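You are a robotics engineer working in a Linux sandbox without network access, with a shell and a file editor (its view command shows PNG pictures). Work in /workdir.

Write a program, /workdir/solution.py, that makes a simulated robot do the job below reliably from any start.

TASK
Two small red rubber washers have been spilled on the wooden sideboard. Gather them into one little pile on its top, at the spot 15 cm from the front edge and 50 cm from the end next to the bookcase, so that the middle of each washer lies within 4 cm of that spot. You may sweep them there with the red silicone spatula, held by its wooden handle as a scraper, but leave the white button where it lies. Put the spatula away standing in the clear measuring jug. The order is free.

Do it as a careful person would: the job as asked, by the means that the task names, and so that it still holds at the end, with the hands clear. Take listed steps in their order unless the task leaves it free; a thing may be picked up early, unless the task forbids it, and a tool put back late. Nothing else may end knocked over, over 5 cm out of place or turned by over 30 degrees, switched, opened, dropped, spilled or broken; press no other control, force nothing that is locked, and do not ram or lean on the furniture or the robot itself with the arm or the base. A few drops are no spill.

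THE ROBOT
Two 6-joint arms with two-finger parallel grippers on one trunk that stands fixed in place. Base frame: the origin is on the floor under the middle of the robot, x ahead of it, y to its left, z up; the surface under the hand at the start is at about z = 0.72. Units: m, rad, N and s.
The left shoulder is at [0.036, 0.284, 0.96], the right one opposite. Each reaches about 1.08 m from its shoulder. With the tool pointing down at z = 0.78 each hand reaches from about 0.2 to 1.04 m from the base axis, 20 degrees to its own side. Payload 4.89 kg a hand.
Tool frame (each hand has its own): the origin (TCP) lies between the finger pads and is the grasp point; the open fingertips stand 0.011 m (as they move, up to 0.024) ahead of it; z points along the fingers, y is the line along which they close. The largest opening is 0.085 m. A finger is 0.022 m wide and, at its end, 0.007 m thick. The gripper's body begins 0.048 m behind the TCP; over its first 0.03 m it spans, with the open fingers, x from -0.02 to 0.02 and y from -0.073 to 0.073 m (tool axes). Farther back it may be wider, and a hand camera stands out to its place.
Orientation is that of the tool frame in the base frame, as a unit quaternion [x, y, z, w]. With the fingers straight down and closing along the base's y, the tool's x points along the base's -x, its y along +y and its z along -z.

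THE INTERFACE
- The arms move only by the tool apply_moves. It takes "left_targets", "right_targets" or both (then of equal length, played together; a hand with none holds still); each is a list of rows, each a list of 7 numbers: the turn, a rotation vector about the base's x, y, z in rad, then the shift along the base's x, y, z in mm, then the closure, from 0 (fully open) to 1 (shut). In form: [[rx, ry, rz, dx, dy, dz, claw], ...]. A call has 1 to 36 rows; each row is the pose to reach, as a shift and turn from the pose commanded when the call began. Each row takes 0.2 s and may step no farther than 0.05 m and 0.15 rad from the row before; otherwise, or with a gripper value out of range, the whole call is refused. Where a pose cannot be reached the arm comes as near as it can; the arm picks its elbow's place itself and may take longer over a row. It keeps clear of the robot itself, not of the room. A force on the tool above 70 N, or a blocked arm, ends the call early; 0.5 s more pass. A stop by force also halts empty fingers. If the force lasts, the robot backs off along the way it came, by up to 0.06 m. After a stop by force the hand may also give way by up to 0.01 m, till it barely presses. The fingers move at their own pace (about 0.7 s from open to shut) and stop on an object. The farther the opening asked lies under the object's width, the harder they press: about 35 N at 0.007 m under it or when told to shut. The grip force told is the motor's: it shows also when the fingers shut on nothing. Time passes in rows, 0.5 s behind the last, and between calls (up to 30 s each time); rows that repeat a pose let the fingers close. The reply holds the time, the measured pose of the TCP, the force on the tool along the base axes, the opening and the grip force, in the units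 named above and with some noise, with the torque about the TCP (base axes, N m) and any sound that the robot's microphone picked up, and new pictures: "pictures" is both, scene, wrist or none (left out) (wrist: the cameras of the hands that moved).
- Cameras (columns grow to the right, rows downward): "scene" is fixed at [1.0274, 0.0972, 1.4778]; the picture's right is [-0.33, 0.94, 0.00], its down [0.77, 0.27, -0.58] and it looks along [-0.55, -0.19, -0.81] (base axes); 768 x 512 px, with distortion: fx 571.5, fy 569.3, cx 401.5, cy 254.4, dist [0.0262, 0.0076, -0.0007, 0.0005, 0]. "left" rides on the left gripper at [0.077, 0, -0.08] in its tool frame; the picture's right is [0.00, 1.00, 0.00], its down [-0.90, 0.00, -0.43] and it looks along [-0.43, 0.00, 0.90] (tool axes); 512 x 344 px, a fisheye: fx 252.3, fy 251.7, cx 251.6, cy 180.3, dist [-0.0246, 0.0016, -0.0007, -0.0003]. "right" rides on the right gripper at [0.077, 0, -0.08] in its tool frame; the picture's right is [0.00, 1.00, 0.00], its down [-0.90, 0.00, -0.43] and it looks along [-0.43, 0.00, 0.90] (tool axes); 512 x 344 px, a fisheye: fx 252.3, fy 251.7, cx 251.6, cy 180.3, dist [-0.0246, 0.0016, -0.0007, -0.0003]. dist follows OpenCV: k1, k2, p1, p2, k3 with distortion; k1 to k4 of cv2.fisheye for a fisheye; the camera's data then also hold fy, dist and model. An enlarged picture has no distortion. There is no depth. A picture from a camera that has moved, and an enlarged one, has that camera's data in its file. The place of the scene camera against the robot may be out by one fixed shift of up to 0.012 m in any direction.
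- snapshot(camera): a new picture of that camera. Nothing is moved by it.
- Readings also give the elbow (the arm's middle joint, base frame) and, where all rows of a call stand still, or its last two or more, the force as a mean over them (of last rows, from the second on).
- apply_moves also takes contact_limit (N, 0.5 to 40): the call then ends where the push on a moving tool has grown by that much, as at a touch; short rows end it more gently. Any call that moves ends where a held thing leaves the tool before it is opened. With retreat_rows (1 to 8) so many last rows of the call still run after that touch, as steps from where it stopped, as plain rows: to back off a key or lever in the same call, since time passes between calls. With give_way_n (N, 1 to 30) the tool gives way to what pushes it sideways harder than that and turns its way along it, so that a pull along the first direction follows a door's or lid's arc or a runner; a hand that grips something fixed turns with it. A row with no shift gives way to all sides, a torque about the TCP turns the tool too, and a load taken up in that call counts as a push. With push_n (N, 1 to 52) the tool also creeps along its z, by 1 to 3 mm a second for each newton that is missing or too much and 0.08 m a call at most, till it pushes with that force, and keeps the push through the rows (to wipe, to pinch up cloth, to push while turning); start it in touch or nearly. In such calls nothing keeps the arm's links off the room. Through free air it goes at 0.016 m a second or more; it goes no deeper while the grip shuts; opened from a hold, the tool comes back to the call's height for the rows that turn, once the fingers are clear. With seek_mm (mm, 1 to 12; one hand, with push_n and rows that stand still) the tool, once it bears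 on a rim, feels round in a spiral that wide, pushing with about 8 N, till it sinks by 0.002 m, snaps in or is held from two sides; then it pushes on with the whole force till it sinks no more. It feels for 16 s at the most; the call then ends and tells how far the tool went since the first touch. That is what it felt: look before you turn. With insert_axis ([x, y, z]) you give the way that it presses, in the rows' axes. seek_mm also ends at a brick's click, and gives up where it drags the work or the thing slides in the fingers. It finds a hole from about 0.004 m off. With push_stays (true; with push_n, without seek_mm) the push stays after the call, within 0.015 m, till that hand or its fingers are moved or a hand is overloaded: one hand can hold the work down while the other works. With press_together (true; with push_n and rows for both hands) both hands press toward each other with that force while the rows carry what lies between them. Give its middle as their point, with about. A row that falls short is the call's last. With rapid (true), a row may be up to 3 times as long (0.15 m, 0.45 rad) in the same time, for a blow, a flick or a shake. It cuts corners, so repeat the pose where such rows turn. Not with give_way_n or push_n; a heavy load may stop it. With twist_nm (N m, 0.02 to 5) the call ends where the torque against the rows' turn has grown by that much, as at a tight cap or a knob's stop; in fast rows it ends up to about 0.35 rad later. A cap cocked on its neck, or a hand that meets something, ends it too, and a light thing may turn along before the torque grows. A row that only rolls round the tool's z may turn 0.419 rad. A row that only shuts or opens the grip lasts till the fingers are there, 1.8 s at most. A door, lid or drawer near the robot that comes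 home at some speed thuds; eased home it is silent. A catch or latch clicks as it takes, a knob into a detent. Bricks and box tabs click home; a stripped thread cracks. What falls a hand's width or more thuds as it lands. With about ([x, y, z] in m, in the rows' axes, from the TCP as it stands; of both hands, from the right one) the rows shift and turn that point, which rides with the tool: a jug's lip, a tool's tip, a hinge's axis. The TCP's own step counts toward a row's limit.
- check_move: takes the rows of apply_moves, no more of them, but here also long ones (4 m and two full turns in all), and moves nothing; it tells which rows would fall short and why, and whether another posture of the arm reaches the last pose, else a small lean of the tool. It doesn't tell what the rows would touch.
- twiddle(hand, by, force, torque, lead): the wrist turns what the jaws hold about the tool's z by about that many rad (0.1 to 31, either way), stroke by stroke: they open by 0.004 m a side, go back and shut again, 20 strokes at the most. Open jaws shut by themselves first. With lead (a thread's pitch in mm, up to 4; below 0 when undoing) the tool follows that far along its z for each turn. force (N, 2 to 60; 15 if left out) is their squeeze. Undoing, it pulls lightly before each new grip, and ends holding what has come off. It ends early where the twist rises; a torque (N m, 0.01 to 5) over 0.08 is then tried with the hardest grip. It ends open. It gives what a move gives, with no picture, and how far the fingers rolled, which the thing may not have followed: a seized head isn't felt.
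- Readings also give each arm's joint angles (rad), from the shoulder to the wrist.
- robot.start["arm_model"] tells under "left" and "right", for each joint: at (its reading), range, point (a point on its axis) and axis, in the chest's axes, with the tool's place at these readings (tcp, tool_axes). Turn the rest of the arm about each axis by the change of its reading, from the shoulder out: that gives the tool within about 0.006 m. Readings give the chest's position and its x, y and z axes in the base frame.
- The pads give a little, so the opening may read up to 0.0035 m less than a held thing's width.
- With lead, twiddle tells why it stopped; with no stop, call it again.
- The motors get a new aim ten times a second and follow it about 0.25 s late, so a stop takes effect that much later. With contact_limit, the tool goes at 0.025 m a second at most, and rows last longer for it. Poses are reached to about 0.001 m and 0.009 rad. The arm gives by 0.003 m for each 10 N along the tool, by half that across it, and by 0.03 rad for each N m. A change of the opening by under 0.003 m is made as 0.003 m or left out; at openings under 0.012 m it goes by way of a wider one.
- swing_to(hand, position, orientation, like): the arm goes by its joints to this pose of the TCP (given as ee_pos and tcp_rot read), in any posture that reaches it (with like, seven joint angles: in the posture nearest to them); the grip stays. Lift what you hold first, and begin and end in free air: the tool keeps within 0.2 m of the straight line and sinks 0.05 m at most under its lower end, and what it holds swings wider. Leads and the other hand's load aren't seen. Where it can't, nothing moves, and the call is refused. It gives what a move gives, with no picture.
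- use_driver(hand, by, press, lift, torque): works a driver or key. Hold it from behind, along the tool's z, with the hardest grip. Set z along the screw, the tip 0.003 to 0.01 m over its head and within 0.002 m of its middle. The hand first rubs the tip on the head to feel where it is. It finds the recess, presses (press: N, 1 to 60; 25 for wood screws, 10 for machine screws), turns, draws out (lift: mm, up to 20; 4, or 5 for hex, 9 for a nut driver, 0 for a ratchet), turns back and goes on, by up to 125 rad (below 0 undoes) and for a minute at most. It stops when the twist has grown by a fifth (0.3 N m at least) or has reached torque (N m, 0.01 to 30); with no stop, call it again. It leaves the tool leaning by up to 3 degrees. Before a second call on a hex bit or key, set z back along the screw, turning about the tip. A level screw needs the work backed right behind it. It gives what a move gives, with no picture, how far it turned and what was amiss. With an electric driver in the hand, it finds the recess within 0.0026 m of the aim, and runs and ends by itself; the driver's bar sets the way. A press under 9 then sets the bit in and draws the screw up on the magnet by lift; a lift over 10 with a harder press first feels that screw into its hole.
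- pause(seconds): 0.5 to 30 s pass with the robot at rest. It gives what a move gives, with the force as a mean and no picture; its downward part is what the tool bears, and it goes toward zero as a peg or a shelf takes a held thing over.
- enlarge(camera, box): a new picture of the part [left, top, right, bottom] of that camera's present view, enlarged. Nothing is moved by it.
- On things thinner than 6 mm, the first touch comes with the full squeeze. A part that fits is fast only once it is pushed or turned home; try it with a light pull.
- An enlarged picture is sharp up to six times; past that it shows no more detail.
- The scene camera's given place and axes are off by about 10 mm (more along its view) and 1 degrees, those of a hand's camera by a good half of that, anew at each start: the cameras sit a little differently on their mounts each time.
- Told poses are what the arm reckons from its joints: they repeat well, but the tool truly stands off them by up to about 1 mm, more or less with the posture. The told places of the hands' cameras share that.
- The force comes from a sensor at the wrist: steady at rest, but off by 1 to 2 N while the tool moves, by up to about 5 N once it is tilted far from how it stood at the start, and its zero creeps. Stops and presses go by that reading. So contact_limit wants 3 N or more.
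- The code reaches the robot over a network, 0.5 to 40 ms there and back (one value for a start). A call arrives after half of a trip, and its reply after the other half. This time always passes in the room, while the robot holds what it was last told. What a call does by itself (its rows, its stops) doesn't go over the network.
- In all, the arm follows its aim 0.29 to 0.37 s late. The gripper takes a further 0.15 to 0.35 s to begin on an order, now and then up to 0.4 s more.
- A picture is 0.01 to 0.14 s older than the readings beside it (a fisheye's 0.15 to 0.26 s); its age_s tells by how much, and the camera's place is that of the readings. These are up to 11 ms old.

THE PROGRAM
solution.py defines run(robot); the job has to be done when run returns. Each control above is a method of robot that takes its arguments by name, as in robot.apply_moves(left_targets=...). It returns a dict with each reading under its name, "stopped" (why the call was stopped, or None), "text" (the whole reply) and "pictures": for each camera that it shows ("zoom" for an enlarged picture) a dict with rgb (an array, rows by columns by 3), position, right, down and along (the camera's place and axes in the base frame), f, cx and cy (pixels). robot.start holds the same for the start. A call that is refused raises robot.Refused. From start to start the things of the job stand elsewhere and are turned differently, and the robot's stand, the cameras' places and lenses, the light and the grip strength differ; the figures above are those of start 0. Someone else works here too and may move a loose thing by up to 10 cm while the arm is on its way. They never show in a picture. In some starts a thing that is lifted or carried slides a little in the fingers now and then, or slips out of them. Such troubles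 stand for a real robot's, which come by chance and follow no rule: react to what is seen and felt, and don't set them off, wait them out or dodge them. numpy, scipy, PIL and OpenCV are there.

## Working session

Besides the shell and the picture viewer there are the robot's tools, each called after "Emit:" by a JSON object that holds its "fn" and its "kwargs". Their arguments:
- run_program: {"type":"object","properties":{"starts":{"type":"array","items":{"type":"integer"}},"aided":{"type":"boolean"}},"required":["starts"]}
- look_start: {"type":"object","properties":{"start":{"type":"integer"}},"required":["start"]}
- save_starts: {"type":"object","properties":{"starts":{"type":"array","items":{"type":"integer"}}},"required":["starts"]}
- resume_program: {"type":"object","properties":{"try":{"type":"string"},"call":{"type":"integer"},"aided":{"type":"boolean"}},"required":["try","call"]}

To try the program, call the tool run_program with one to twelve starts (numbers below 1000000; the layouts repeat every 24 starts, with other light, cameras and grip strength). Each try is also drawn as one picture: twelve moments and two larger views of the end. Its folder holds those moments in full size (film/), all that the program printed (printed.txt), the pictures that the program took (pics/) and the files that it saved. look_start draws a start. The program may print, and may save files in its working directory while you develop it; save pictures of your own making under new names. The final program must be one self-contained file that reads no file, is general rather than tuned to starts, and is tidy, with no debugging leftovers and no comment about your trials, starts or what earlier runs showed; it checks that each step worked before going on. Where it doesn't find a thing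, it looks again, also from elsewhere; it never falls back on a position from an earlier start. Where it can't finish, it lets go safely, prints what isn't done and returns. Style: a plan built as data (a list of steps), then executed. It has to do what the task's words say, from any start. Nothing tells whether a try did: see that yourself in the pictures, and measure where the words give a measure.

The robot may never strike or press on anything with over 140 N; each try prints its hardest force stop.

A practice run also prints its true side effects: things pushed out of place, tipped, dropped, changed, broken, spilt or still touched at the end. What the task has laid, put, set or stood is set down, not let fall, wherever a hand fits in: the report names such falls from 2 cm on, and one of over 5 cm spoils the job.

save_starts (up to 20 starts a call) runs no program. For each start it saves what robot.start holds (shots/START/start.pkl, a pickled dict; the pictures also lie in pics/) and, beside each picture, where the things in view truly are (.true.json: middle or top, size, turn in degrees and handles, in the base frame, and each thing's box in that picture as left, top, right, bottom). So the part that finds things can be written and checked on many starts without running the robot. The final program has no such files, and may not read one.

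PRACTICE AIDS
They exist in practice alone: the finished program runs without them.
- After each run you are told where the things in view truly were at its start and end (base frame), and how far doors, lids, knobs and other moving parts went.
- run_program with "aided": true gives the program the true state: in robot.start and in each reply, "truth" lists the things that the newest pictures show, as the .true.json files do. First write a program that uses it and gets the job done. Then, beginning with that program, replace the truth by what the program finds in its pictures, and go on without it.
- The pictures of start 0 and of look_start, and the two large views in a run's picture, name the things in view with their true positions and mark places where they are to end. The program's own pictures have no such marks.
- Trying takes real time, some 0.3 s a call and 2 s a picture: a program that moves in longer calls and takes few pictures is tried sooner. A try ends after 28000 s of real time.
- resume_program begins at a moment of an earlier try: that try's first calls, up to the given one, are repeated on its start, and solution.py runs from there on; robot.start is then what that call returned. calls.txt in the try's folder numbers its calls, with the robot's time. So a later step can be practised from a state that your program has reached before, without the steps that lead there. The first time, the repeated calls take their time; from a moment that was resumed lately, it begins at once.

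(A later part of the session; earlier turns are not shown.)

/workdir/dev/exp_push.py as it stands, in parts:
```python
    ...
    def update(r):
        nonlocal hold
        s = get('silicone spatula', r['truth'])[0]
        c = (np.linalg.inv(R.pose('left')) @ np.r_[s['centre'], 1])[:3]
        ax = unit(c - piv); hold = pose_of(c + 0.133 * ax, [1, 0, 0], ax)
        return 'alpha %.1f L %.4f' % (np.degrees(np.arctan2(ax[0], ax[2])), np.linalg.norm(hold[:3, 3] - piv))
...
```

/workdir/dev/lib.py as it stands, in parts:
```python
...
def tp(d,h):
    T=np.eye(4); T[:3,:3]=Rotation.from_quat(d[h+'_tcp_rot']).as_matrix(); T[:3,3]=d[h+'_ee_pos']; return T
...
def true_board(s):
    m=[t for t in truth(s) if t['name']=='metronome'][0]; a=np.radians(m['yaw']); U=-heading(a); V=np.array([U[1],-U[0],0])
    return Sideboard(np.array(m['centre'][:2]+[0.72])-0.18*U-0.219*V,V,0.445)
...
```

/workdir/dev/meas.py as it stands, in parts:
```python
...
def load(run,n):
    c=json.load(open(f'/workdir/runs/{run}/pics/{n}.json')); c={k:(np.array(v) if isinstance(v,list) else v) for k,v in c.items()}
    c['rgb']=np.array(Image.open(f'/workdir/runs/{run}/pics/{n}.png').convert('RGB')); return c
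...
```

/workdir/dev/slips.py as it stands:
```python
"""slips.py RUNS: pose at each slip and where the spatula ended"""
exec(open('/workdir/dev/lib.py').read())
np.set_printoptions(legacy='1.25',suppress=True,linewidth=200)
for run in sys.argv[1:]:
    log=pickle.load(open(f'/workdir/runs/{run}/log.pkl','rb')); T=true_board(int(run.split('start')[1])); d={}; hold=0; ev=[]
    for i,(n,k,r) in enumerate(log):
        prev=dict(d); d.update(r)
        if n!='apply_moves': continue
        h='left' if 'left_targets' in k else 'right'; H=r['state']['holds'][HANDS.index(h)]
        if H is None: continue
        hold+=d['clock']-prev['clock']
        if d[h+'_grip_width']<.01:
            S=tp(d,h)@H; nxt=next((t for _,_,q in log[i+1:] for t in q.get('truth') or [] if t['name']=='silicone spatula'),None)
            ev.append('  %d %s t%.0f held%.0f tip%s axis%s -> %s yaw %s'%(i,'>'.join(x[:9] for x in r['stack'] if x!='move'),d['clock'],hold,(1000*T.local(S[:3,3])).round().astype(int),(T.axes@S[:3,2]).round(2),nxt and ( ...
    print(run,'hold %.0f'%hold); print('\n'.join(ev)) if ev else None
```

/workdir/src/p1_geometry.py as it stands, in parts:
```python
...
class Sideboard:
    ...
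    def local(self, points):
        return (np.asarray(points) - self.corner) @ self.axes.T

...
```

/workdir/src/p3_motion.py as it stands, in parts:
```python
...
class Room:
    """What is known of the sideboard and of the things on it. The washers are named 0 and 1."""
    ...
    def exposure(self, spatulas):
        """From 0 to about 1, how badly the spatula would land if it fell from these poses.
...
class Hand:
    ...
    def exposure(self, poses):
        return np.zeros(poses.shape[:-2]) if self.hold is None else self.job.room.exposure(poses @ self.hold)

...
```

Emit:
{"fn": "run_program", "kwargs": {"starts": [100,101,102,103,104,105,106,109,111,116,118,119], "aided": true}}

```text
start 100: the program ran to its end; ended at 400 s after 216 calls; force stops 0; side effects: none; picture: runs/031_start100/film.png
truly, at the start (base frame, m): tap washer middle [0.56, -0.209, 0.722], turned 129.0 degrees; teak sideboard top top [0.971, 0.019, 0.72], turned -135.0 degrees; tap washer middle [0.756, 0.015, 0.722], turned -46.0 degrees; silicone spatula middle [0.919, -0.095, 0.726], turned -166.0 degrees; water jug top [1.0, 0.229, 0.724], turned 86.0 degrees; metronome rod middle [0.486, -0.373, 0.855], turned to 0.0 degrees (shut -32.0, open 32.0); metronome middle [0.53, -0.417, 0.825], turned -135.0 degrees; coat button middle [0.803, -0.258, 0.722], turned 45.0 degrees; metronome catch middle [0.481, -0.368, 0.782], slid to 0.0 (shut 0.0, open 0.04); measuring jug middle [1.001, 0.243, 0.792], turned 86.0 degrees
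truly, at the end (base frame, m): tap washer middle [0.705, -0.14, 0.722], turned 128.0 degrees; teak sideboard top top [0.971, 0.019, 0.72], turned -135.0 degrees; tap washer middle [0.722, -0.123, 0.722], turned -43.0 degrees; silicone spatula middle [0.97, 0.196, 0.847], turned 48.0 degrees; water jug top [1.0, 0.229, 0.724], turned 86.0 degrees; book middle [0.338, -0.687, 1.216], turned -135.0 degrees
truly, parts that move: metronome rod turns from -32 (shut) to 32 (open) degrees: 0 at the start, 0 to 0 on the way, 0 at the end; metronome catch slides from 0 (shut) to 40 (open) mm: 0 at the start, 0 to 0 on the way, 0 at the end; record player tone arm turns from 0 (shut) to 44 (open) degrees: 0 at the start, 0 to 0 on the way, 0 at the end; right teak sideboard door turns from 0 (shut) to 108 (open) degrees: 0 at the start, 0 to 0 on the way, 0 at the end; top teak sideboard drawer slides from 0 (shut) to 338 (open) mm: 0 at the start, 0 to 0 on the way, 0 at the end; middle teak sideboard drawer slides from 0 (shut) to 338 (open) mm: 0 at the start, 0 to 0 on the way, 0 at the end; metronome key turns from 0 (shut) to 360 (open) degrees: 0 at the start, 0 to 0 on the way, 0 at the end
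Trying to sweep the washers together at the spot: the spatula slipped out of the fingers.
Trying to take the spatula by its handle: the spatula slipped out of the fingers.
Trying to take the spatula by its handle: the spatula slipped out of the fingers.
Trying to take the spatula by its handle: the spatula slipped out of the fingers.
Trying to sweep the washers together at the spot: the spatula slipped out of the fingers.
Done: the washers lie at the spot
Done: the spatula stands in the jug
Done: the hands are clear

start 101: the program ran to its end; ended at 354 s after 188 calls; force stops 0; side effects: none; picture: runs/031_start101/film.png
truly, at the start (base frame, m): tap washer middle [0.358, -0.393, 0.722], turned 2.0 degrees; teak sideboard top top [0.936, -0.016, 0.72], turned -135.0 degrees; tap washer middle [0.568, -0.187, 0.722], turned 105.0 degrees; silicone spatula middle [0.773, -0.107, 0.726], turned 113.0 degrees; water jug top [0.906, 0.023, 0.724], turned 106.0 degrees; metronome rod middle [0.451, -0.409, 0.855], turned to 0.0 degrees (shut -32.0, open 32.0); metronome middle [0.495, -0.453, 0.825], turned -135.0 degrees; coat button middle [0.625, -0.436, 0.722], turned 45.0 degrees; metronome catch middle [0.445, -0.403, 0.782], slid to 0.0 (shut 0.0, open 0.04); measuring jug middle [0.902, 0.037, 0.792], turned 106.0 degrees; top teak sideboard drawer middle [0.516, -0.341, 0.597], slid to 0.0 (shut 0.0, open 0.338)
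truly, at the end (base frame, m): tap washer middle [0.662, -0.184, 0.722], turned -26.0 degrees; teak sideboard top top [0.936, -0.016, 0.72], turned -135.0 degrees; tap washer middle [0.677, -0.164, 0.722], turned 109.0 degrees; silicone spatula middle [0.867, -0.003, 0.85], turned 35.0 degrees
truly, parts that move: metronome rod turns from -32 (shut) to 32 (open) degrees: 0 at the start, 0 to 0 on the way, 0 at the end; metronome catch slides from 0 (shut) to 40 (open) mm: 0 at the start, 0 to 0 on the way, 0 at the end; top teak sideboard drawer slides from 0 (shut) to 338 (open) mm: 0 at the start, 0 to 0 on the way, 0 at the end; record player tone arm turns from 0 (shut) to 44 (open) degrees: 0 at the start, 0 to 0 on the way, 0 at the end; right teak sideboard door turns from 0 (shut) to 108 (open) degrees: 0 at the start, 0 to 0 on the way, 0 at the end; metronome key turns from 0 (shut) to 360 (open) degrees: 0 at the start, 0 to 0 on the way, 0 at the end; middle teak sideboard drawer slides from 0 (shut) to 338 (open) mm: 0 at the start, 0 to 0 on the way, 0 at the end
Trying to sweep the washers together at the spot: the spatula slipped out of the fingers.
Trying to stand the spatula in the jug: the spatula slipped out of the fingers.
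Trying to stand the spatula in the jug: the spatula is not where it was.
Done: the washers lie at the spot
Done: the spatula stands in the jug
Done: the hands are clear

start 102: the program ran to its end; ended at 171 s after 85 calls; force stops 0; side effects: none; picture: runs/031_start102/film.png
truly, at the start (base frame, m): tap washer middle [0.624, -0.161, 0.722], turned 22.0 degrees; teak sideboard top top [1.006, 0.054, 0.72], turned -135.0 degrees; tap washer middle [0.678, -0.098, 0.722], turned 41.0 degrees; silicone spatula middle [0.931, -0.086, 0.726], turned 106.0 degrees; water jug top [1.004, 0.171, 0.724], turned 102.0 degrees; metronome rod middle [0.522, -0.338, 0.855], turned to 0.0 degrees (shut -32.0, open 32.0); metronome middle [0.566, -0.382, 0.825], turned -135.0 degrees; metronome catch middle [0.516, -0.332, 0.782], slid to 0.0 (shut 0.0, open 0.04); metronome key middle [0.512, -0.436, 0.75], turned to 0.0 degrees (shut 0.0, open 360.0); coat button middle [0.737, -0.323, 0.722], turned 45.0 degrees; top teak sideboard drawer middle [0.587, -0.271, 0.597], slid to 0.0 (shut 0.0, open 0.338)
truly, at the end (base frame, m): tap washer middle [0.731, -0.122, 0.722], turned 24.0 degrees; teak sideboard top top [1.006, 0.054, 0.72], turned -135.0 degrees; tap washer middle [0.739, -0.1, 0.722], turned 56.0 degrees; silicone spatula middle [0.968, 0.148, 0.846], turned 30.0 degrees; water jug top [1.004, 0.171, 0.724], turned 102.0 degrees; book middle [0.374, -0.651, 1.216], turned -135.0 degrees; book middle [0.364, -0.675, 1.215], turned -135.0 degrees; book middle [0.346, -0.685, 1.219], turned -135.0 degrees
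truly, parts that move: metronome rod turns from -32 (shut) to 32 (open) degrees: 0 at the start, 0 to 0 on the way, 0 at the end; metronome catch slides from 0 (shut) to 40 (open) mm: 0 at the start, 0 to 0 on the way, 0 at the end; metronome key turns from 0 (shut) to 360 (open) degrees: 0 at the start, 0 to 0 on the way, 0 at the end; top teak sideboard drawer slides from 0 (shut) to 338 (open) mm: 0 at the start, 0 to 0 on the way, 0 at the end; record player tone arm turns from 0 (shut) to 44 (open) degrees: 0 at the start, 0 to 0 on the way, 0 at the end; right teak sideboard door turns from 0 (shut) to 108 (open) degrees: 0 at the start, 0 to 0 on the way, 0 at the end
Done: the washers lie at the spot
Done: the spatula stands in the jug
Done: the hands are clear

start 103: the program ran to its end; ended at 179 s after 94 calls; force stops 0; side effects: none; picture: runs/031_start103/film.png
truly, at the start (base frame, m): tap washer middle [0.63, -0.131, 0.722], turned 75.0 degrees; tap washer middle [0.699, -0.082, 0.722], turned 163.0 degrees; silicone spatula middle [0.87, -0.096, 0.726], turned 39.0 degrees; water jug top [0.815, 0.097, 0.724], turned -65.0 degrees; metronome rod middle [0.522, -0.338, 0.855], turned to 0.0 degrees (shut -32.0, open 32.0); metronome middle [0.566, -0.382, 0.825], turned -135.0 degrees; metronome catch middle [0.516, -0.332, 0.782], slid to 0.0 (shut 0.0, open 0.04); metronome key middle [0.512, -0.436, 0.75], turned to 0.0 degrees (shut 0.0, open 360.0); coat button middle [0.74, -0.32, 0.722], turned 45.0 degrees; measuring jug middle [0.821, 0.083, 0.792], turned -65.0 degrees; top teak sideboard drawer middle [0.587, -0.271, 0.597], slid to 0.0 (shut 0.0, open 0.338)
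truly, at the end (base frame, m): tap washer middle [0.728, -0.099, 0.722], turned 76.0 degrees; teak sideboard top top [1.006, 0.054, 0.72], turned -135.0 degrees; tap washer middle [0.752, -0.1, 0.722], turned 161.0 degrees; silicone spatula middle [0.78, 0.073, 0.846], turned 36.0 degrees; book middle [0.374, -0.651, 1.216], turned -135.0 degrees; book middle [0.364, -0.675, 1.215], turned -135.0 degrees; book middle [0.346, -0.685, 1.219], turned -135.0 degrees
truly, parts that move: metronome rod turns from -32 (shut) to 32 (open) degrees: 0 at the start, 0 to 0 on the way, 0 at the end; metronome catch slides from 0 (shut) to 40 (open) mm: 0 at the start, 0 to 0 on the way, 0 at the end; metronome key turns from 0 (shut) to 360 (open) degrees: 0 at the start, 0 to 0 on the way, 0 at the end; top teak sideboard drawer slides from 0 (shut) to 338 (open) mm: 0 at the start, 0 to 0 on the way, 0 at the end; record player tone arm turns from 0 (shut) to 44 (open) degrees: 0 at the start, 0 to 0 on the way, 0 at the end; right teak sideboard door turns from 0 (shut) to 108 (open) degrees: 0 at the start, 0 to 0 on the way, 0 at the end; middle teak sideboard drawer slides from 0 (shut) to 338 (open) mm: 0 at the start, 0 to 0 on the way, 0 at the end
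Done: the washers lie at the spot
Done: the spatula stands in the jug
Done: the hands are clear

start 104: the program ran to its end; ended at 212 s after 111 calls; force stops 0; side effects: none; picture: runs/031_start104/film.png
truly, at the start (base frame, m): tap washer middle [0.598, -0.163, 0.722], turned -91.0 degrees; teak sideboard top top [0.971, 0.019, 0.72], turned -135.0 degrees; tap washer middle [0.746, -0.043, 0.722], turned -69.0 degrees; silicone spatula middle [1.021, 0.037, 0.726], turned 152.0 degrees; water jug top [1.054, 0.223, 0.724], turned 129.0 degrees; metronome rod middle [0.486, -0.373, 0.855], turned to 0.0 degrees (shut -32.0, open 32.0); metronome catch middle [0.481, -0.368, 0.782], slid to 0.0 (shut 0.0, open 0.04); metronome middle [0.53, -0.417, 0.825], turned -135.0 degrees; coat button middle [0.784, -0.276, 0.722], turned 45.0 degrees; top teak sideboard drawer middle [0.551, -0.306, 0.597], slid to 0.0 (shut 0.0, open 0.338)
truly, at the end (base frame, m): tap washer middle [0.697, -0.146, 0.722], turned -81.0 degrees; teak sideboard top top [0.971, 0.019, 0.72], turned -135.0 degrees; tap washer middle [0.717, -0.132, 0.722], turned -61.0 degrees; silicone spatula middle [1.016, 0.21, 0.843], turned 17.0 degrees; water jug top [1.053, 0.223, 0.724], turned 129.0 degrees; book middle [0.338, -0.687, 1.216], turned -135.0 degrees
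truly, parts that move: metronome rod turns from -32 (shut) to 32 (open) degrees: 0 at the start, 0 to 0 on the way, 0 at the end; metronome catch slides from 0 (shut) to 40 (open) mm: 0 at the start, 0 to 0 on the way, 0 at the end; top teak sideboard drawer slides from 0 (shut) to 338 (open) mm: 0 at the start, 0 to 0 on the way, 0 at the end; record player tone arm turns from 0 (shut) to 44 (open) degrees: 0 at the start, 0 to 0 on the way, 0 at the end; right teak sideboard door turns from 0 (shut) to 108 (open) degrees: 0 at the start, 0 to 0 on the way, 0 at the end; metronome key turns from 0 (shut) to 360 (open) degrees: 0 at the start, 0 to 0 on the way, 0 at the end; record player platter turns from 0 (shut) to 360 (open) degrees: 0 at the start, 0 to 0 on the way, 0 at the end
Trying to take the spatula by its handle: the spatula slipped out of the fingers.
Done: the washers lie at the spot
Done: the spatula stands in the jug
Done: the hands are clear

start 105: the program ran to its end; ended at 259 s after 148 calls; force stops 0; side effects: bowl scraper on the floor; picture: runs/031_start105/film.png
truly, at the start (base frame, m): tap washer middle [0.568, -0.223, 0.722], turned -143.0 degrees; teak sideboard top top [0.971, 0.019, 0.72], turned -135.0 degrees; tap washer middle [0.661, -0.114, 0.722], turned -45.0 degrees; silicone spatula middle [0.89, -0.106, 0.726], turned 119.0 degrees; water jug top [1.058, 0.117, 0.724], turned -109.0 degrees; metronome rod middle [0.486, -0.373, 0.855], turned to 0.0 degrees (shut -32.0, open 32.0); metronome catch middle [0.481, -0.368, 0.782], slid to 0.0 (shut 0.0, open 0.04); metronome middle [0.53, -0.417, 0.825], turned -135.0 degrees; metronome key middle [0.476, -0.471, 0.75], turned to 0.0 degrees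 (shut 0.0, open 360.0); top teak sideboard drawer middle [0.551, -0.306, 0.597], slid to 0.0 (shut 0.0, open 0.338); coat button middle [0.786, -0.275, 0.722], turned 45.0 degrees
truly, at the end (base frame, m): tap washer middle [0.568, -0.223, 0.722], turned -143.0 degrees; teak sideboard top top [0.971, 0.019, 0.72], turned -135.0 degrees; tap washer middle [0.721, -0.135, 0.722], turned -44.0 degrees; silicone spatula middle [0.61, -0.031, 0.007], turned -108.0 degrees; water jug top [1.058, 0.117, 0.724], turned -109.0 degrees; book middle [0.338, -0.687, 1.216], turned -135.0 degrees
truly, parts that move: metronome rod turns from -32 (shut) to 32 (open) degrees: 0 at the start, 0 to 0 on the way, 0 at the end; metronome catch slides from 0 (shut) to 40 (open) mm: 0 at the start, 0 to 0 on the way, 0 at the end; metronome key turns from 0 (shut) to 360 (open) degrees: 0 at the start, 0 to 0 on the way, 0 at the end; top teak sideboard drawer slides from 0 (shut) to 338 (open) mm: 0 at the start, 0 to 0 on the way, 0 at the end; record player tone arm turns from 0 (shut) to 44 (open) degrees: 0 at the start, 0 to 0 on the way, 0 at the end; right teak sideboard door turns from 0 (shut) to 108 (open) degrees: 0 at the start, 0 to 0 on the way, 0 at the end
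Trying to sweep the washers together at the spot: the spatula slipped out of the fingers.
Trying to sweep the washers together at the spot: the spatula slipped out of the fingers.
Not done: the washers lie at the spot
Not done: the spatula stands in the jug
Done: the hands are clear

start 106: the program ran to its end; ended at 193 s after 109 calls; force stops 0; side effects: none; picture: runs/031_start106/film.png
truly, at the start (base frame, m): tap washer middle [0.629, -0.149, 0.722], turned 45.0 degrees; teak sideboard top top [1.006, 0.054, 0.72], turned -135.0 degrees; tap washer middle [0.733, -0.06, 0.722], turned -97.0 degrees; silicone spatula middle [1.002, 0.003, 0.726], turned -123.0 degrees; water jug top [1.069, 0.295, 0.724], turned -55.0 degrees; metronome rod middle [0.522, -0.338, 0.855], turned to 0.0 degrees (shut -32.0, open 32.0); metronome middle [0.566, -0.382, 0.825], turned -135.0 degrees; metronome catch middle [0.516, -0.332, 0.782], slid to 0.0 (shut 0.0, open 0.04); coat button middle [0.827, -0.234, 0.722], turned 45.0 degrees; top teak sideboard drawer middle [0.587, -0.271, 0.597], slid to 0.0 (shut 0.0, open 0.338)
truly, at the end (base frame, m): tap washer middle [0.73, -0.1, 0.722], turned 49.0 degrees; teak sideboard top top [1.006, 0.054, 0.72], turned -135.0 degrees; tap washer middle [0.753, -0.094, 0.722], turned -94.0 degrees; silicone spatula middle [1.037, 0.27, 0.843], turned 38.0 degrees; water jug top [1.068, 0.295, 0.724], turned -55.0 degrees; book middle [0.374, -0.651, 1.216], turned -135.0 degrees; book middle [0.364, -0.675, 1.215], turned -135.0 degrees; book middle [0.346, -0.685, 1.219], turned -135.0 degrees
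truly, parts that move: metronome rod turns from -32 (shut) to 32 (open) degrees: 0 at the start, 0 to 0 on the way, 0 at the end; metronome catch slides from 0 (shut) to 40 (open) mm: 0 at the start, 0 to 0 on the way, 0 at the end; top teak sideboard drawer slides from 0 (shut) to 338 (open) mm: 0 at the start, 0 to 0 on the way, 0 at the end; metronome key turns from 0 (shut) to 360 (open) degrees: 0 at the start, 0 to 0 on the way, 0 at the end; record player tone arm turns from 0 (shut) to 44 (open) degrees: 0 at the start, 0 to 0 on the way, 0 at the end; right teak sideboard door turns from 0 (shut) to 108 (open) degrees: 0 at the start, 0 to 0 on the way, 0 at the end; record player platter turns from 0 (shut) to 360 (open) degrees: 0 at the start, 0 to 0 on the way, 0 at the end
Done: the washers lie at the spot
Done: the spatula stands in the jug
Done: the hands are clear

start 109: the program ran to its end; ended at 237 s after 138 calls; force stops 0; side effects: none; picture: runs/031_start109/film.png
truly, at the start (base frame, m): tap washer middle [0.354, -0.402, 0.722], turned 130.0 degrees; teak sideboard top top [0.971, 0.019, 0.72], turned -135.0 degrees; tap washer middle [0.628, -0.13, 0.722], turned 93.0 degrees; silicone spatula middle [0.732, -0.073, 0.726], turned -45.0 degrees; water jug top [0.938, 0.105, 0.724], turned -115.0 degrees; metronome rod middle [0.486, -0.373, 0.855], turned to 0.0 degrees (shut -32.0, open 32.0); metronome catch middle [0.481, -0.368, 0.782], slid to 0.0 (shut 0.0, open 0.04); metronome middle [0.53, -0.417, 0.825], turned -135.0 degrees; metronome key middle [0.476, -0.471, 0.75], turned to 0.0 degrees (shut 0.0, open 360.0); measuring jug middle [0.931, 0.091, 0.792], turned -115.0 degrees; coat button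 middle [0.665, -0.395, 0.722], turned 45.0 degrees; top teak sideboard drawer middle [0.551, -0.306, 0.597], slid to 0.0 (shut 0.0, open 0.338)
truly, at the end (base frame, m): tap washer middle [0.699, -0.158, 0.722], turned 134.0 degrees; teak sideboard top top [0.971, 0.019, 0.72], turned -135.0 degrees; tap washer middle [0.686, -0.131, 0.722], turned 96.0 degrees; silicone spatula middle [0.906, 0.079, 0.844], turned 38.0 degrees; water jug top [0.938, 0.105, 0.724], turned -115.0 degrees; book middle [0.338, -0.687, 1.216], turned -135.0 degrees
truly, parts that move: metronome rod turns from -32 (shut) to 32 (open) degrees: 0 at the start, 0 to 0 on the way, 0 at the end; metronome catch slides from 0 (shut) to 40 (open) mm: 0 at the start, 0 to 0 on the way, 0 at the end; metronome key turns from 0 (shut) to 360 (open) degrees: 0 at the start, 0 to 0 on the way, 0 at the end; top teak sideboard drawer slides from 0 (shut) to 338 (open) mm: 0 at the start, 0 to 0 on the way, 0 at the end; record player tone arm turns from 0 (shut) to 44 (open) degrees: 0 at the start, 0 to 0 on the way, 0 at the end; right teak sideboard door turns from 0 (shut) to 108 (open) degrees: 0 at the start, 0 to 0 on the way, 0 at the end; middle teak sideboard drawer slides from 0 (shut) to 338 (open) mm: 0 at the start, 0 to 0 on the way, 0 at the end
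Done: the washers lie at the spot
Done: the spatula stands in the jug
Done: the hands are clear

start 111: the program ran to its end; ended at 188 s after 114 calls; force stops 0; side effects: none; picture: runs/031_start111/film.png
truly, at the start (base frame, m): tap washer middle [0.558, -0.193, 0.722], turned -141.0 degrees; teak sideboard top top [0.935, -0.016, 0.72], turned -135.0 degrees; tap washer middle [0.809, 0.058, 0.722], turned 106.0 degrees; silicone spatula middle [0.739, -0.08, 0.726], turned -44.0 degrees; water jug top [0.988, -0.005, 0.724], turned -66.0 degrees; metronome rod middle [0.451, -0.409, 0.855], turned to 0.0 degrees (shut -32.0, open 32.0); coat button middle [0.688, -0.373, 0.722], turned 45.0 degrees; metronome middle [0.495, -0.453, 0.825], turned -135.0 degrees; metronome catch middle [0.445, -0.403, 0.782], slid to 0.0 (shut 0.0, open 0.04); top teak sideboard drawer middle [0.516, -0.342, 0.597], slid to 0.0 (shut 0.0, open 0.338); measuring jug middle [0.994, -0.019, 0.792], turned -66.0 degrees
truly, at the end (base frame, m): tap washer middle [0.671, -0.177, 0.722], turned -167.0 degrees; teak sideboard top top [0.935, -0.016, 0.72], turned -135.0 degrees; tap washer middle [0.691, -0.162, 0.722], turned 109.0 degrees; silicone spatula middle [0.95, -0.018, 0.843], turned 19.0 degrees; water jug top [0.988, -0.005, 0.724], turned -66.0 degrees
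truly, parts that move: metronome rod turns from -32 (shut) to 32 (open) degrees: 0 at the start, 0 to 0 on the way, 0 at the end; metronome catch slides from 0 (shut) to 40 (open) mm: 0 at the start, 0 to 0 on the way, 0 at the end; top teak sideboard drawer slides from 0 (shut) to 338 (open) mm: 0 at the start, 0 to 0 on the way, 0 at the end; record player tone arm turns from 0 (shut) to 44 (open) degrees: 0 at the start, 0 to 0 on the way, 0 at the end; right teak sideboard door turns from 0 (shut) to 108 (open) degrees: 0 at the start, 0 to 0 on the way, 0 at the end; metronome key turns from 0 (shut) to 360 (open) degrees: 0 at the start, 0 to 0 on the way, 0 at the end
Done: the washers lie at the spot
Done: the spatula stands in the jug
Done: the hands are clear

start 116: the program ran to its end; ended at 208 s after 123 calls; force stops 0; side effects: tap washer tipped; picture: runs/031_start116/film.png
truly, at the start (base frame, m): tap washer middle [0.505, -0.274, 0.722], turned -39.0 degrees; teak sideboard top top [0.971, 0.019, 0.72], turned -135.0 degrees; tap washer middle [0.683, -0.085, 0.722], turned -67.0 degrees; silicone spatula middle [0.782, -0.201, 0.726], turned -131.0 degrees; water jug top [1.049, 0.21, 0.724], turned 154.0 degrees; metronome rod middle [0.486, -0.373, 0.855], turned to 0.0 degrees (shut -32.0, open 32.0); metronome middle [0.53, -0.417, 0.825], turned -135.0 degrees; metronome catch middle [0.481, -0.368, 0.782], slid to 0.0 (shut 0.0, open 0.04); metronome key middle [0.476, -0.471, 0.75], turned to 0.0 degrees (shut 0.0, open 360.0); coat button middle [0.651, -0.409, 0.722], turned 45.0 degrees; measuring jug middle [1.036, 0.216, 0.792], turned 154.0 degrees; top teak sideboard drawer middle [0.551, -0.306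, 0.597], slid to 0.0 (shut 0.0, open 0.338)
truly, at the end (base frame, m): tap washer middle [0.699, -0.145, 0.722], turned -77.0 degrees; teak sideboard top top [0.971, 0.019, 0.72], turned -135.0 degrees; tap washer middle [0.716, -0.129, 0.722], turned -68.0 degrees; silicone spatula middle [1.011, 0.198, 0.842], turned 16.0 degrees; book middle [0.338, -0.687, 1.216], turned -135.0 degrees
truly, parts that move: metronome rod turns from -32 (shut) to 32 (open) degrees: 0 at the start, 0 to 0 on the way, 0 at the end; metronome catch slides from 0 (shut) to 40 (open) mm: 0 at the start, 0 to 0 on the way, 0 at the end; metronome key turns from 0 (shut) to 360 (open) degrees: 0 at the start, 0 to 0 on the way, 0 at the end; top teak sideboard drawer slides from 0 (shut) to 338 (open) mm: 0 at the start, 0 to 0 on the way, 0 at the end; record player tone arm turns from 0 (shut) to 44 (open) degrees: 0 at the start, 0 to 0 on the way, 0 at the end; middle teak sideboard drawer slides from 0 (shut) to 338 (open) mm: 0 at the start, 0 to 0 on the way, 0 at the end; record player platter turns from 0 (shut) to 360 (open) degrees: 0 at the start, 0 to 0 on the way, 0 at the end
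Done: the washers lie at the spot
Done: the spatula stands in the jug
Done: the hands are clear

start 118: the program ran to its end; ended at 497 s after 263 calls; force stops 0; side effects: none; picture: runs/031_start118/film.png
truly, at the start (base frame, m): tap washer middle [0.347, -0.456, 0.722], turned 109.0 degrees; teak sideboard top top [0.971, 0.019, 0.72], turned -135.0 degrees; tap washer middle [0.626, -0.15, 0.722], turned -26.0 degrees; silicone spatula middle [0.851, -0.178, 0.726], turned 81.0 degrees; metronome rod middle [0.486, -0.373, 0.855], turned to 0.0 degrees (shut -32.0, open 32.0); metronome middle [0.53, -0.417, 0.825], turned -135.0 degrees; metronome catch middle [0.481, -0.368, 0.782], slid to 0.0 (shut 0.0, open 0.04); metronome key middle [0.476, -0.471, 0.75], turned to 0.0 degrees (shut 0.0, open 360.0); coat button middle [0.691, -0.369, 0.722], turned 45.0 degrees; measuring jug middle [1.017, 0.031, 0.792], turned -118.0 degrees; top teak sideboard drawer middle [0.551, -0.306, 0.597], slid to 0.0 (shut 0.0, open 0.338)
truly, at the end (base frame, m): tap washer middle [0.703, -0.163, 0.722], turned 107.0 degrees; teak sideboard top top [0.971, 0.019, 0.72], turned -135.0 degrees; tap washer middle [0.707, -0.134, 0.722], turned 5.0 degrees; silicone spatula middle [0.985, 0.038, 0.843], turned 8.0 degrees; book middle [0.338, -0.687, 1.216], turned -135.0 degrees
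truly, parts that move: metronome rod turns from -32 (shut) to 32 (open) degrees: 0 at the start, 0 to 0 on the way, 0 at the end; metronome catch slides from 0 (shut) to 40 (open) mm: 0 at the start, 0 to 0 on the way, 0 at the end; metronome key turns from 0 (shut) to 360 (open) degrees: 0 at the start, 0 to 0 on the way, 0 at the end; top teak sideboard drawer slides from 0 (shut) to 338 (open) mm: 0 at the start, 0 to 0 on the way, 0 at the end; record player tone arm turns from 0 (shut) to 44 (open) degrees: 0 at the start, 0 to 0 on the way, 0 at the end; right teak sideboard door turns from 0 (shut) to 108 (open) degrees: 0 at the start, 0 to 0 on the way, 0 at the end; middle teak sideboard drawer slides from 0 (shut) to 338 (open) mm: 0 at the start, 0 to 0 on the way, 0 at the end
Trying to sweep the washers together at the spot: the spatula slipped out of the fingers.
Trying to sweep the washers together at the spot: the spatula slipped out of the fingers.
Trying to take the spatula by its handle: the spatula slipped out of the fingers.
Trying to take the spatula by its handle: the spatula slipped out of the fingers.
Trying to sweep the washers together at the spot: the spatula slipped out of the fingers.
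Trying to sweep the washers together at the spot: the spatula slipped out of the fingers.
Done: the washers lie at the spot
Done: the spatula stands in the jug
Done: the hands are clear

start 119: the program ran to its end; ended at 180 s after 106 calls; force stops 0; side effects: none; picture: runs/031_start119/film.png
truly, at the start (base frame, m): tap washer middle [0.549, -0.229, 0.722], turned 45.0 degrees; teak sideboard top top [1.042, 0.09, 0.72], turned -135.0 degrees; tap washer middle [0.762, -0.016, 0.722], turned 45.0 degrees; silicone spatula middle [0.714, -0.093, 0.726], turned 130.0 degrees; metronome rod middle [0.557, -0.303, 0.855], turned to 0.0 degrees (shut -32.0, open 32.0); metronome catch middle [0.551, -0.297, 0.782], slid to 0.0 (shut 0.0, open 0.04); metronome middle [0.601, -0.347, 0.825], turned -135.0 degrees; metronome key middle [0.547, -0.401, 0.75], turned to 0.0 degrees (shut 0.0, open 360.0); coat button middle [0.747, -0.313, 0.722], turned 45.0 degrees; measuring jug middle [0.946, 0.161, 0.792], turned 34.0 degrees; top teak sideboard drawer middle [0.622, -0.236, 0.597], slid to 0.0 (shut 0.0, open 0.338)
truly, at the end (base frame, m): tap washer middle [0.772, -0.08, 0.722], turned 47.0 degrees; teak sideboard top top [1.042, 0.09, 0.72], turned -135.0 degrees; tap washer middle [0.785, -0.059, 0.722], turned 42.0 degrees; silicone spatula middle [0.9, 0.125, 0.841], turned 42.0 degrees; book middle [0.409, -0.616, 1.216], turned -135.0 degrees; book middle [0.399, -0.639, 1.215], turned -135.0 degrees; book middle [0.381, -0.65, 1.219], turned -135.0 degrees; book middle [0.368, -0.67, 1.21], turned -135.0 degrees; book middle [0.341, -0.69, 1.208], turned -135.0 degrees
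truly, parts that move: metronome rod turns from -32 (shut) to 32 (open) degrees: 0 at the start, 0 to 0 on the way, 0 at the end; metronome catch slides from 0 (shut) to 40 (open) mm: 0 at the start, 0 to 0 on the way, 0 at the end; metronome key turns from 0 (shut) to 360 (open) degrees: 0 at the start, 0 to 0 on the way, 0 at the end; top teak sideboard drawer slides from 0 (shut) to 338 (open) mm: 0 at the start, 0 to 0 on the way, 0 at the end; middle teak sideboard drawer slides from 0 (shut) to 338 (open) mm: 0 at the start, 0 to 0 on the way, 0 at the end
Done: the washers lie at the spot
Done: the spatula stands in the jug
Done: the hands are clear
```

```bash
cd /workdir; cp -r src src_v6; export OMP_NUM_THREADS=1; python3 dev/slips.py $(ls runs | grep ^031) | cut -c1-150; python3 dev/pushes2.py "tilt>3 or h<-.4 or h>2.2" $(ls runs | grep ^031) | head -30
```

```text
031_start100 hold 188
  42 sweep>travel t96 held22 tip[619 118  21] axis[ 0.09 -0.04 -0.99] -> [456 263   7] yaw 40
  54 take_spat>lay_down>travel t120 held27 tip[629 210 109] axis[0.85 0.44 0.28] -> [516 167   6] yaw -18
  67 take_spat>lay_down>travel t142 held30 tip[652 133  42] axis[ 0.97 -0.22 -0.  ] -> [515 165   6] yaw -6
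  78 take_spat>pick_up t160 held31 tip[648 181  42] axis[0.99 0.11 0.  ] -> [513 165   6] yaw -6
  160 sweep t290 held126 tip[423 120  21] axis[ 0.15  0.05 -0.99] -> [271  61   7] yaw -21
031_start101 hold 190
  67 sweep>travel t126 held64 tip[319 120  22] axis[ 0.02  0.03 -1.  ] -> [368  92   7] yaw -93
  139 stand_in_>travel t250 held154 tip[631 251  92] axis[ 0.22  0.12 -0.97] -> [496 323   7] yaw 32
031_start102 hold 84
031_start103 hold 89
031_start104 hold 102
  40 take_spat>pick_up t91 held17 tip[768 138  42] axis[-0.59  0.81  0.  ] -> [847  30   7] yaw -126
031_start105 hold 72
  42 sweep>travel t96 held17 tip[628 231  35] axis[-0.01  0.86 -0.51] -> [657  66   6] yaw -92
  86 sweep>travel t173 held72 tip[362 111  22] axis[ 0.19  0.06 -0.98] -> [ 510    3 -713] yaw -153
031_start106 hold 102
031_start109 hold 154
031_start111 hold 109
031_start116 hold 120
031_start118 hold 231
  57 sweep t120 held45 tip[437 106  10] axis[ 0.14  0.07 -0.99] -> [294  37   7] yaw -25
  84 sweep>travel t177 held68 tip[568 256  30] axis[ 0.11  0.71 -0.69] -> [529 117   7] yaw -79
  95 take_spat>pick_up t195 held70 tip[554 248  43] axis[0.19 0.98 0.  ] -> [530 108   6] yaw -80
  121 take_spat>pick_up t239 held78 tip[548 181  43] axis[0. 1. 0.] -> [550  46   6] yaw -90
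  135 sweep>travel t267 held81 tip[627 261  43] axis[ 0.    1.   -0.01] -> [594  85   7] yaw -91
  200 sweep t384 held170 tip[270  83   1] axis[ 0.18  0.05 -0.98] -> [97 32  6] yaw -15
031_start119 hold 106
101 105 - f tilt -8.0>-9.9 len 42 ahead 16>15 moved 33 dyaw -9 wt 0 h 2.4 
101 113 F f tilt 11.3>9.1 len 59 ahead 28>15 moved 38 dyaw 1 wt 0 h -1.1 
101 121 F f tilt 11.1>9.2 len 57 ahead 27>21 moved 44 dyaw 0 wt 0 h -0.5 
102 48 - b tilt -8.5>-11.0 len 37 ahead 17>22 moved 32 dyaw 14 wt 0 h 2.8 STOP
103 61 - b tilt -7.4>-11.2 len 38 ahead 17>13 moved 18 dyaw 0 wt 0 h 3.6 
104 73 - b tilt -9.0>-12.3 len 42 ahead 18>18 moved 29 dyaw -1 wt 0 h 3.4 
106 78 - f tilt 9.8>10.3 len 8 ahead 15>22 moved 17 dyaw 2 wt 0 h 2.7 STOP
109 97 - f tilt 10.3>8.4 len 47 ahead 16>20 moved 44 dyaw 0 wt 0 h -0.8 
111 49 - b tilt -8.3>-11.0 len 38 ahead 18>5 moved 15 dyaw -3 wt 0 h 3.2 
116 75 - f tilt 10.9>9.0 len 47 ahead 25>nan moved nan dyaw nan wt nan h -0.5 
116 86 F f tilt 11.5>9.8 len 47 ahead -18>nan moved nan dyaw nan wt nan h -1.1 
116 94 F f tilt 11.6>10.4 len 47 ahead -51>60 moved 154 dyaw -45 wt 180 h -0.4 
116 97 - f tilt 10.4>9.6 len 42 ahead 112>21 moved 52 dyaw -14 wt 180 h -0.0 
116 100 - f tilt 9.6>9.2 len 37 ahead 21>18 moved 32 dyaw 6 wt 180 h 0.3 
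118 46 F b tilt -6.0>-10.5 len 58 ahead 27>15 moved 28 dyaw 1 wt 0 h 3.5 
118 54 F b tilt 11.0>9.2 len 17 ahead 27>14 moved 0 dyaw 0 wt 0 h -10.0 STOP
118 178 F f tilt -5.9>-8.4 len 56 ahead 28>16 moved 33 dyaw -2 wt 0 h 2.4 
118 192 - f tilt -9.3>-10.6 len 42 ahead 17>16 moved 36 dyaw 4 wt 0 h 2.3 
```

```bash
cd /workdir; cat > dev/path.py <<'E'
"""path.py RUN CALL...: the rows of calls, as tip and axis"""
exec(open('/workdir/dev/lib.py').read())
np.set_printoptions(legacy='1.25',suppress=True,linewidth=200)
def rows_of(A,rows):
    rows=np.array(rows); T=np.tile(np.eye(4),(len(rows),1,1)); T[:,:3,:3]=Rotation.from_rotvec(rows[:,:3]).as_matrix()@A[:3,:3]; T[:,:3,3]=A[:3,3]+rows[:,3:6]/1000; return T
if __name__=='__main__':
  run=sys.argv[1]; log=pickle.load(open(f'/workdir/runs/{run}/log.pkl','rb')); T=true_board(int(run.split('start')[1])); d={}
  for i,(n,k,r) in enumerate(log):
    prev=dict(d); d.update(r)
    if str(i) in sys.argv[2:]:
        st=r['state']; R=Room(); R.board=T; R.jug=st['jug']; R.metronome=st['metronome']; S=rows_of(tp(prev,'left'),k['left_targets'])@st['holds'][0]
        print(i,r['stopped'],'dt %.1f'%(d['clock']-prev['clock']))
        for j,s in enumerate(S):
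            if j%2==0: print('  ',j+1,(1000*T.local(s[:3,3])).round().astype(int),(T.axes@s[:3,2]).round(2),(T.axes@s[:3,0]).round(1),'%.2f'%R.exposure(s))
E
OMP_NUM_THREADS=1 python3 dev/path.py 031_start105 86 | cut -c1-200;  OMP_NUM_THREADS=1 python3 dev/path.py 031_start101 67 | cut -c1-200
```

```text
86 stopped in row 4 (left hand): the held thing left the tool; the commanded pose is now the measured one dt 1.7
   1 [454 136  22] [ 0.17  0.08 -0.98] [-0.9 -0.4 -0.2] 0.02
   3 [386 118  22] [ 0.18  0.07 -0.98] [-0.9 -0.3 -0.2] 0.02
   5 [317 100  22] [ 0.18  0.05 -0.98] [-0.9 -0.3 -0.2] 0.02
   7 [317 100  22] [ 0.18  0.05 -0.98] [-0.9 -0.3 -0.2] 0.02
67 stopped in row 21 (left hand): the held thing left the tool; the commanded pose is now the measured one dt 6.1
   1 [485 174  23] [ 0.15  0.05 -0.99] [-0.9 -0.3 -0.2] 0.02
   3 [485 204  23] [ 0.15  0.05 -0.99] [-0.9 -0.3 -0.2] 0.64
   5 [466 213  23] [ 0.13  0.05 -0.99] [-0.8 -0.5 -0.1] 0.02
   7 [447 222  22] [ 0.1   0.04 -0.99] [-0.7 -0.7 -0.1] 0.02
   9 [428 231  22] [ 0.08  0.04 -1.  ] [-0.5 -0.9 -0.1] 0.09
   11 [409 241  22] [ 0.06  0.03 -1.  ] [-0.3 -1.  -0. ] 0.15
   13 [390 250  22] [ 0.04  0.03 -1.  ] [-0. -1. -0.] 0.20
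   15 [371 259  22] [ 0.02  0.02 -1.  ] [ 0.2 -1.  -0. ] 0.23
   17 [358 224  22] [ 0.02  0.02 -1.  ] [ 0.2 -1.  -0. ] 0.34
   19 [331 154  22] [ 0.02  0.02 -1.  ] [ 0.2 -1.  -0. ] 0.88
   21 [305  85  22] [ 0.02  0.02 -1.  ] [ 0.2 -1.  -0. ] 1.02
   23 [291  50  22] [ 0.02  0.02 -1.  ] [ 0.2 -1.  -0. ] 1.02
   25 [269  54  22] [ 0.    0.02 -1.  ] [ 0.4 -0.9 -0. ] 1.02
   27 [247  59  22] [-0.02  0.01 -1.  ] [ 0.6 -0.8 -0. ] 1.02
   29 [225  63  22] [-0.04  0.01 -1.  ] [ 0.8 -0.6 -0. ] 0.71
   31 [202  67  22] [-0.06  0.   -1.  ] [ 0.9 -0.4 -0.1] 0.65
   33 [180  72  22] [-0.08 -0.01 -1.  ] [ 1.  -0.1 -0.1] 0.11
```

View /workdir/runs/031_start105/film.png

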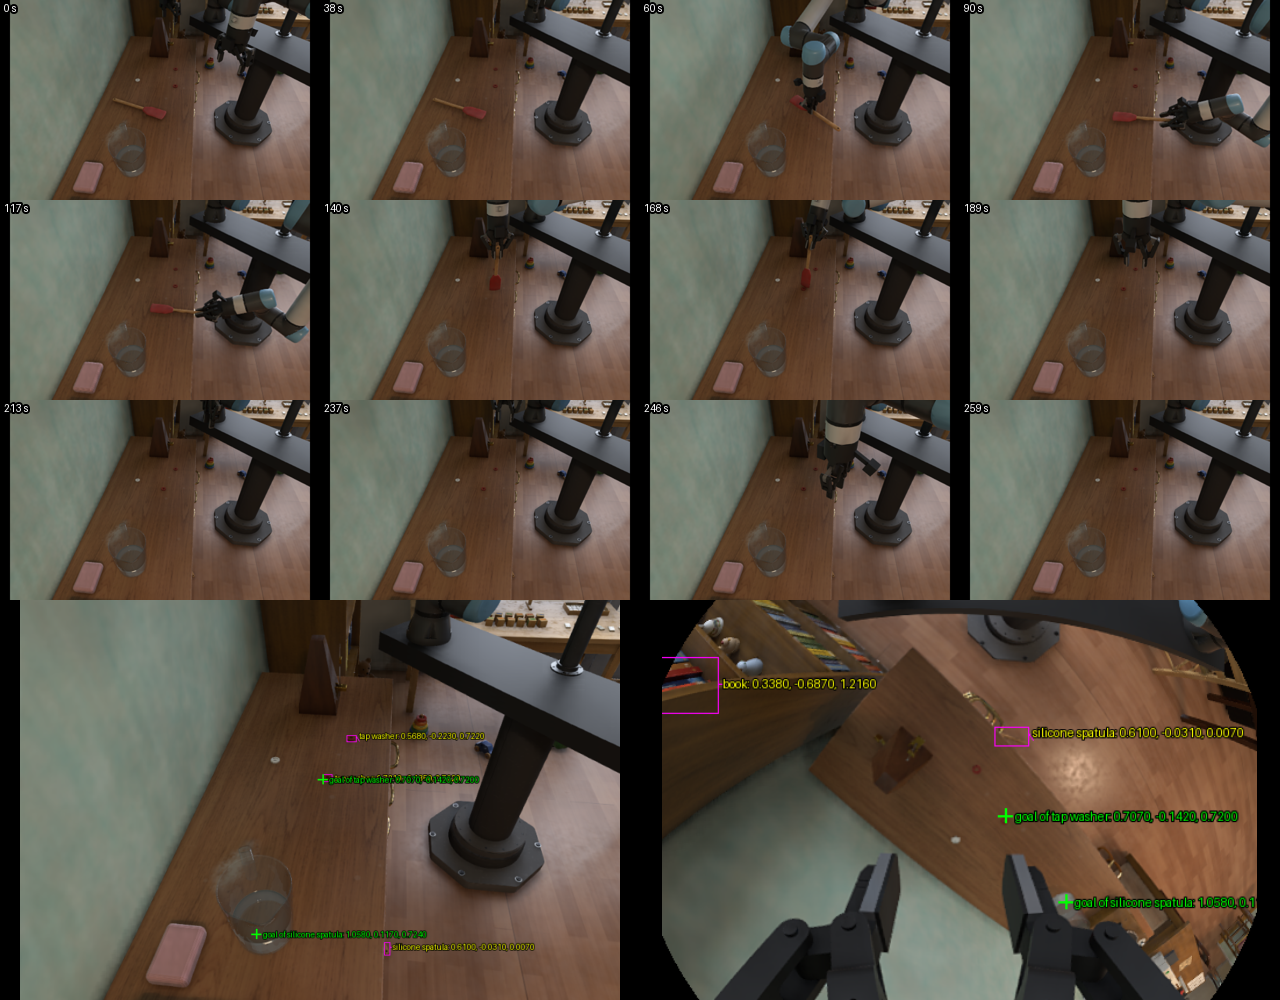

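```bash
cd /workdir
cat dev/exp_push12.py | cut -c1-260; ls runs | grep ^028 | tr '\n' ' '; ls runs/028_start*/ | head -12 | tr '\n' ' '
```

```text
import pickle
COMBOS=[(t,c,v) for t in(11,4,-3) for c in(.7,1.1,1.5) for v in(25,12.5)]
rec=[]; rng=np.random.default_rng()
def experiment(job):
    hand,room=job.left,job.room; b=room.board; keep=list(STYLES)
    name=min(room.washers,key=lambda n:gap(room.washers[n],room.spot)); info={}
    def take(r,guess):
        w=[t for t in r['truth'] if t['name']=='tap washer' and gap(t['centre'],room.washers[1-name])>.01]
        if w: info.update(min(w,key=lambda t:gap(t['centre'],guess))); room.washers[name]=np.array(info['centre'])
        return bool(w)
    def see():
        for cam in('left','scene'):
            r=job.call('snapshot',camera=cam)
            if cam=='left':
                H=find_hold(job.view('left',r['pictures']['left']),hand.pose,held_length(hand.hold)); hand.hold=hand.hold if H is None else H
            if take(r,room.washers[name]): return True
        return False
    try:
        for k in np.concatenate([rng.permutation(len(COMBOS)) for _ in range(4)]):
            tilt,c,v=COMBOS[k]; w=room.washers[name]
            if job.readings['clock']>800: return
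            if not hand.holds_as_scraper(): STYLES[:]=keep; put_down(job); return
            STYLES[:]=[Style(np.radians(tilt),f,h,.1*(f<0)+.028-h) for f in(1,-1) for h in(.028,.021)]
            ends=sorted([b.at(u,v,.002) for u in(.33,.39,.45,.51,.57,.63) for v in(.11,.15,.19)],key=lambda t:-gap(t,w))
            target=next((t for t in ends if gap(t,w)>.07 and gap(t,room.washers[1-name])>.07 and strokes_along(job,name,w,t)),None)
            if target is None: continue
            way=unit(level(target-w)); st=strokes_along(job,name,w,target)[0]; across=np.cross(UP,way)
            hand.travel(shifted(st.blade@np.linalg.inv(hand.hold),BLADE_HOVER*UP)); see(); set_blade_down(hand,st.blade); z0=hand.tip[2]
            a0=np.arctan2(hand.hold[0,2],hand.hold[2,2]); lift=c/1000*UP; pushes=[]
            for n in range(6):
                off=level(room.washers[name]-hand.tip); ahead=off@way-.015; before=dict(info)
                if gap(room.washers[name],target)<.02 or not -.008<ahead<.05 or abs(off@across)>.018: break
                side=(off@across)*across*(abs(off@across)>.005)
                if hand.room_left(shifted(hand.pose,(max(ahead,0)+.02)*way+.002*UP)[None],(0,1)).min()<-.005: break
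                pre=[lift+min(ahead-.004,0)*way+side]*2 if n==0 or side.any() else []; x0=min(ahead-.004,0) if pre else 0
                xs=np.linspace(x0,max(ahead,0)+.02,int(np.ceil((max(ahead,0)+.02-x0)/(v*.0002)))+1)[1:]
                pts=np.array(pre+[lift+side+x*way for x in xs])[:36]; lift=0*UP
                r=job.call('apply_moves',left_targets=[[0,0,0,*(1000*p),1] for p in pts],contact_limit=4)
                if not hand.pinches(): hand.hold=None; room.missing.add('spatula'); raise Setback('slip')
                ok=take(r,hand.tip); off=level(room.washers[name]-hand.tip)
                pushes.append(dict(ok=ok,gap=1000*off@way,side=1000*off@across,z=1000*(hand.tip[2]-z0),stop=r['stopped'] or '',tl=info.get('tilt'),tl0=before.get('tilt'),dyaw=info.get('yaw',0)-before.get('yaw',0)))
                if r['stopped'] or not ok: break
            hand.move(shifted(hand.pose,np.array([0.002,BLADE_HOVER])[:,None]*UP-0.008*way),0.012); see()
            rec.append(dict(tilt=tilt,clear=c,speed=v,face=st.style.face,pushes=pushes,tl=info.get('tilt'),piv=np.degrees(np.arctan2(hand.hold[0,2],hand.hold[2,2])-a0)))
    finally:
        STYLES[:]=keep; pickle.dump(rec,open('strokes.pkl','wb'))
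PLAN.insert(3,Step('experiment',experiment,rounds=7,ready=lambda job:job.left.holds_as_scraper() and job.readings['clock']<800,done=lambda job:False))
del PLAN[4:]
PLAN[2]=PLAN[2]._replace(ready=lambda job:job.readings['clock']<750 and not job.room.missing&{'spatula','jug'})
028_start27 028_start43 028_start44 028_start47 028_start57 028_start62 028_start63 028_start64 runs/028_start27/: calls.txt film film.png pics printed.txt solution.py strokes.pkl  runs/028_start43/: calls.txt film 
```

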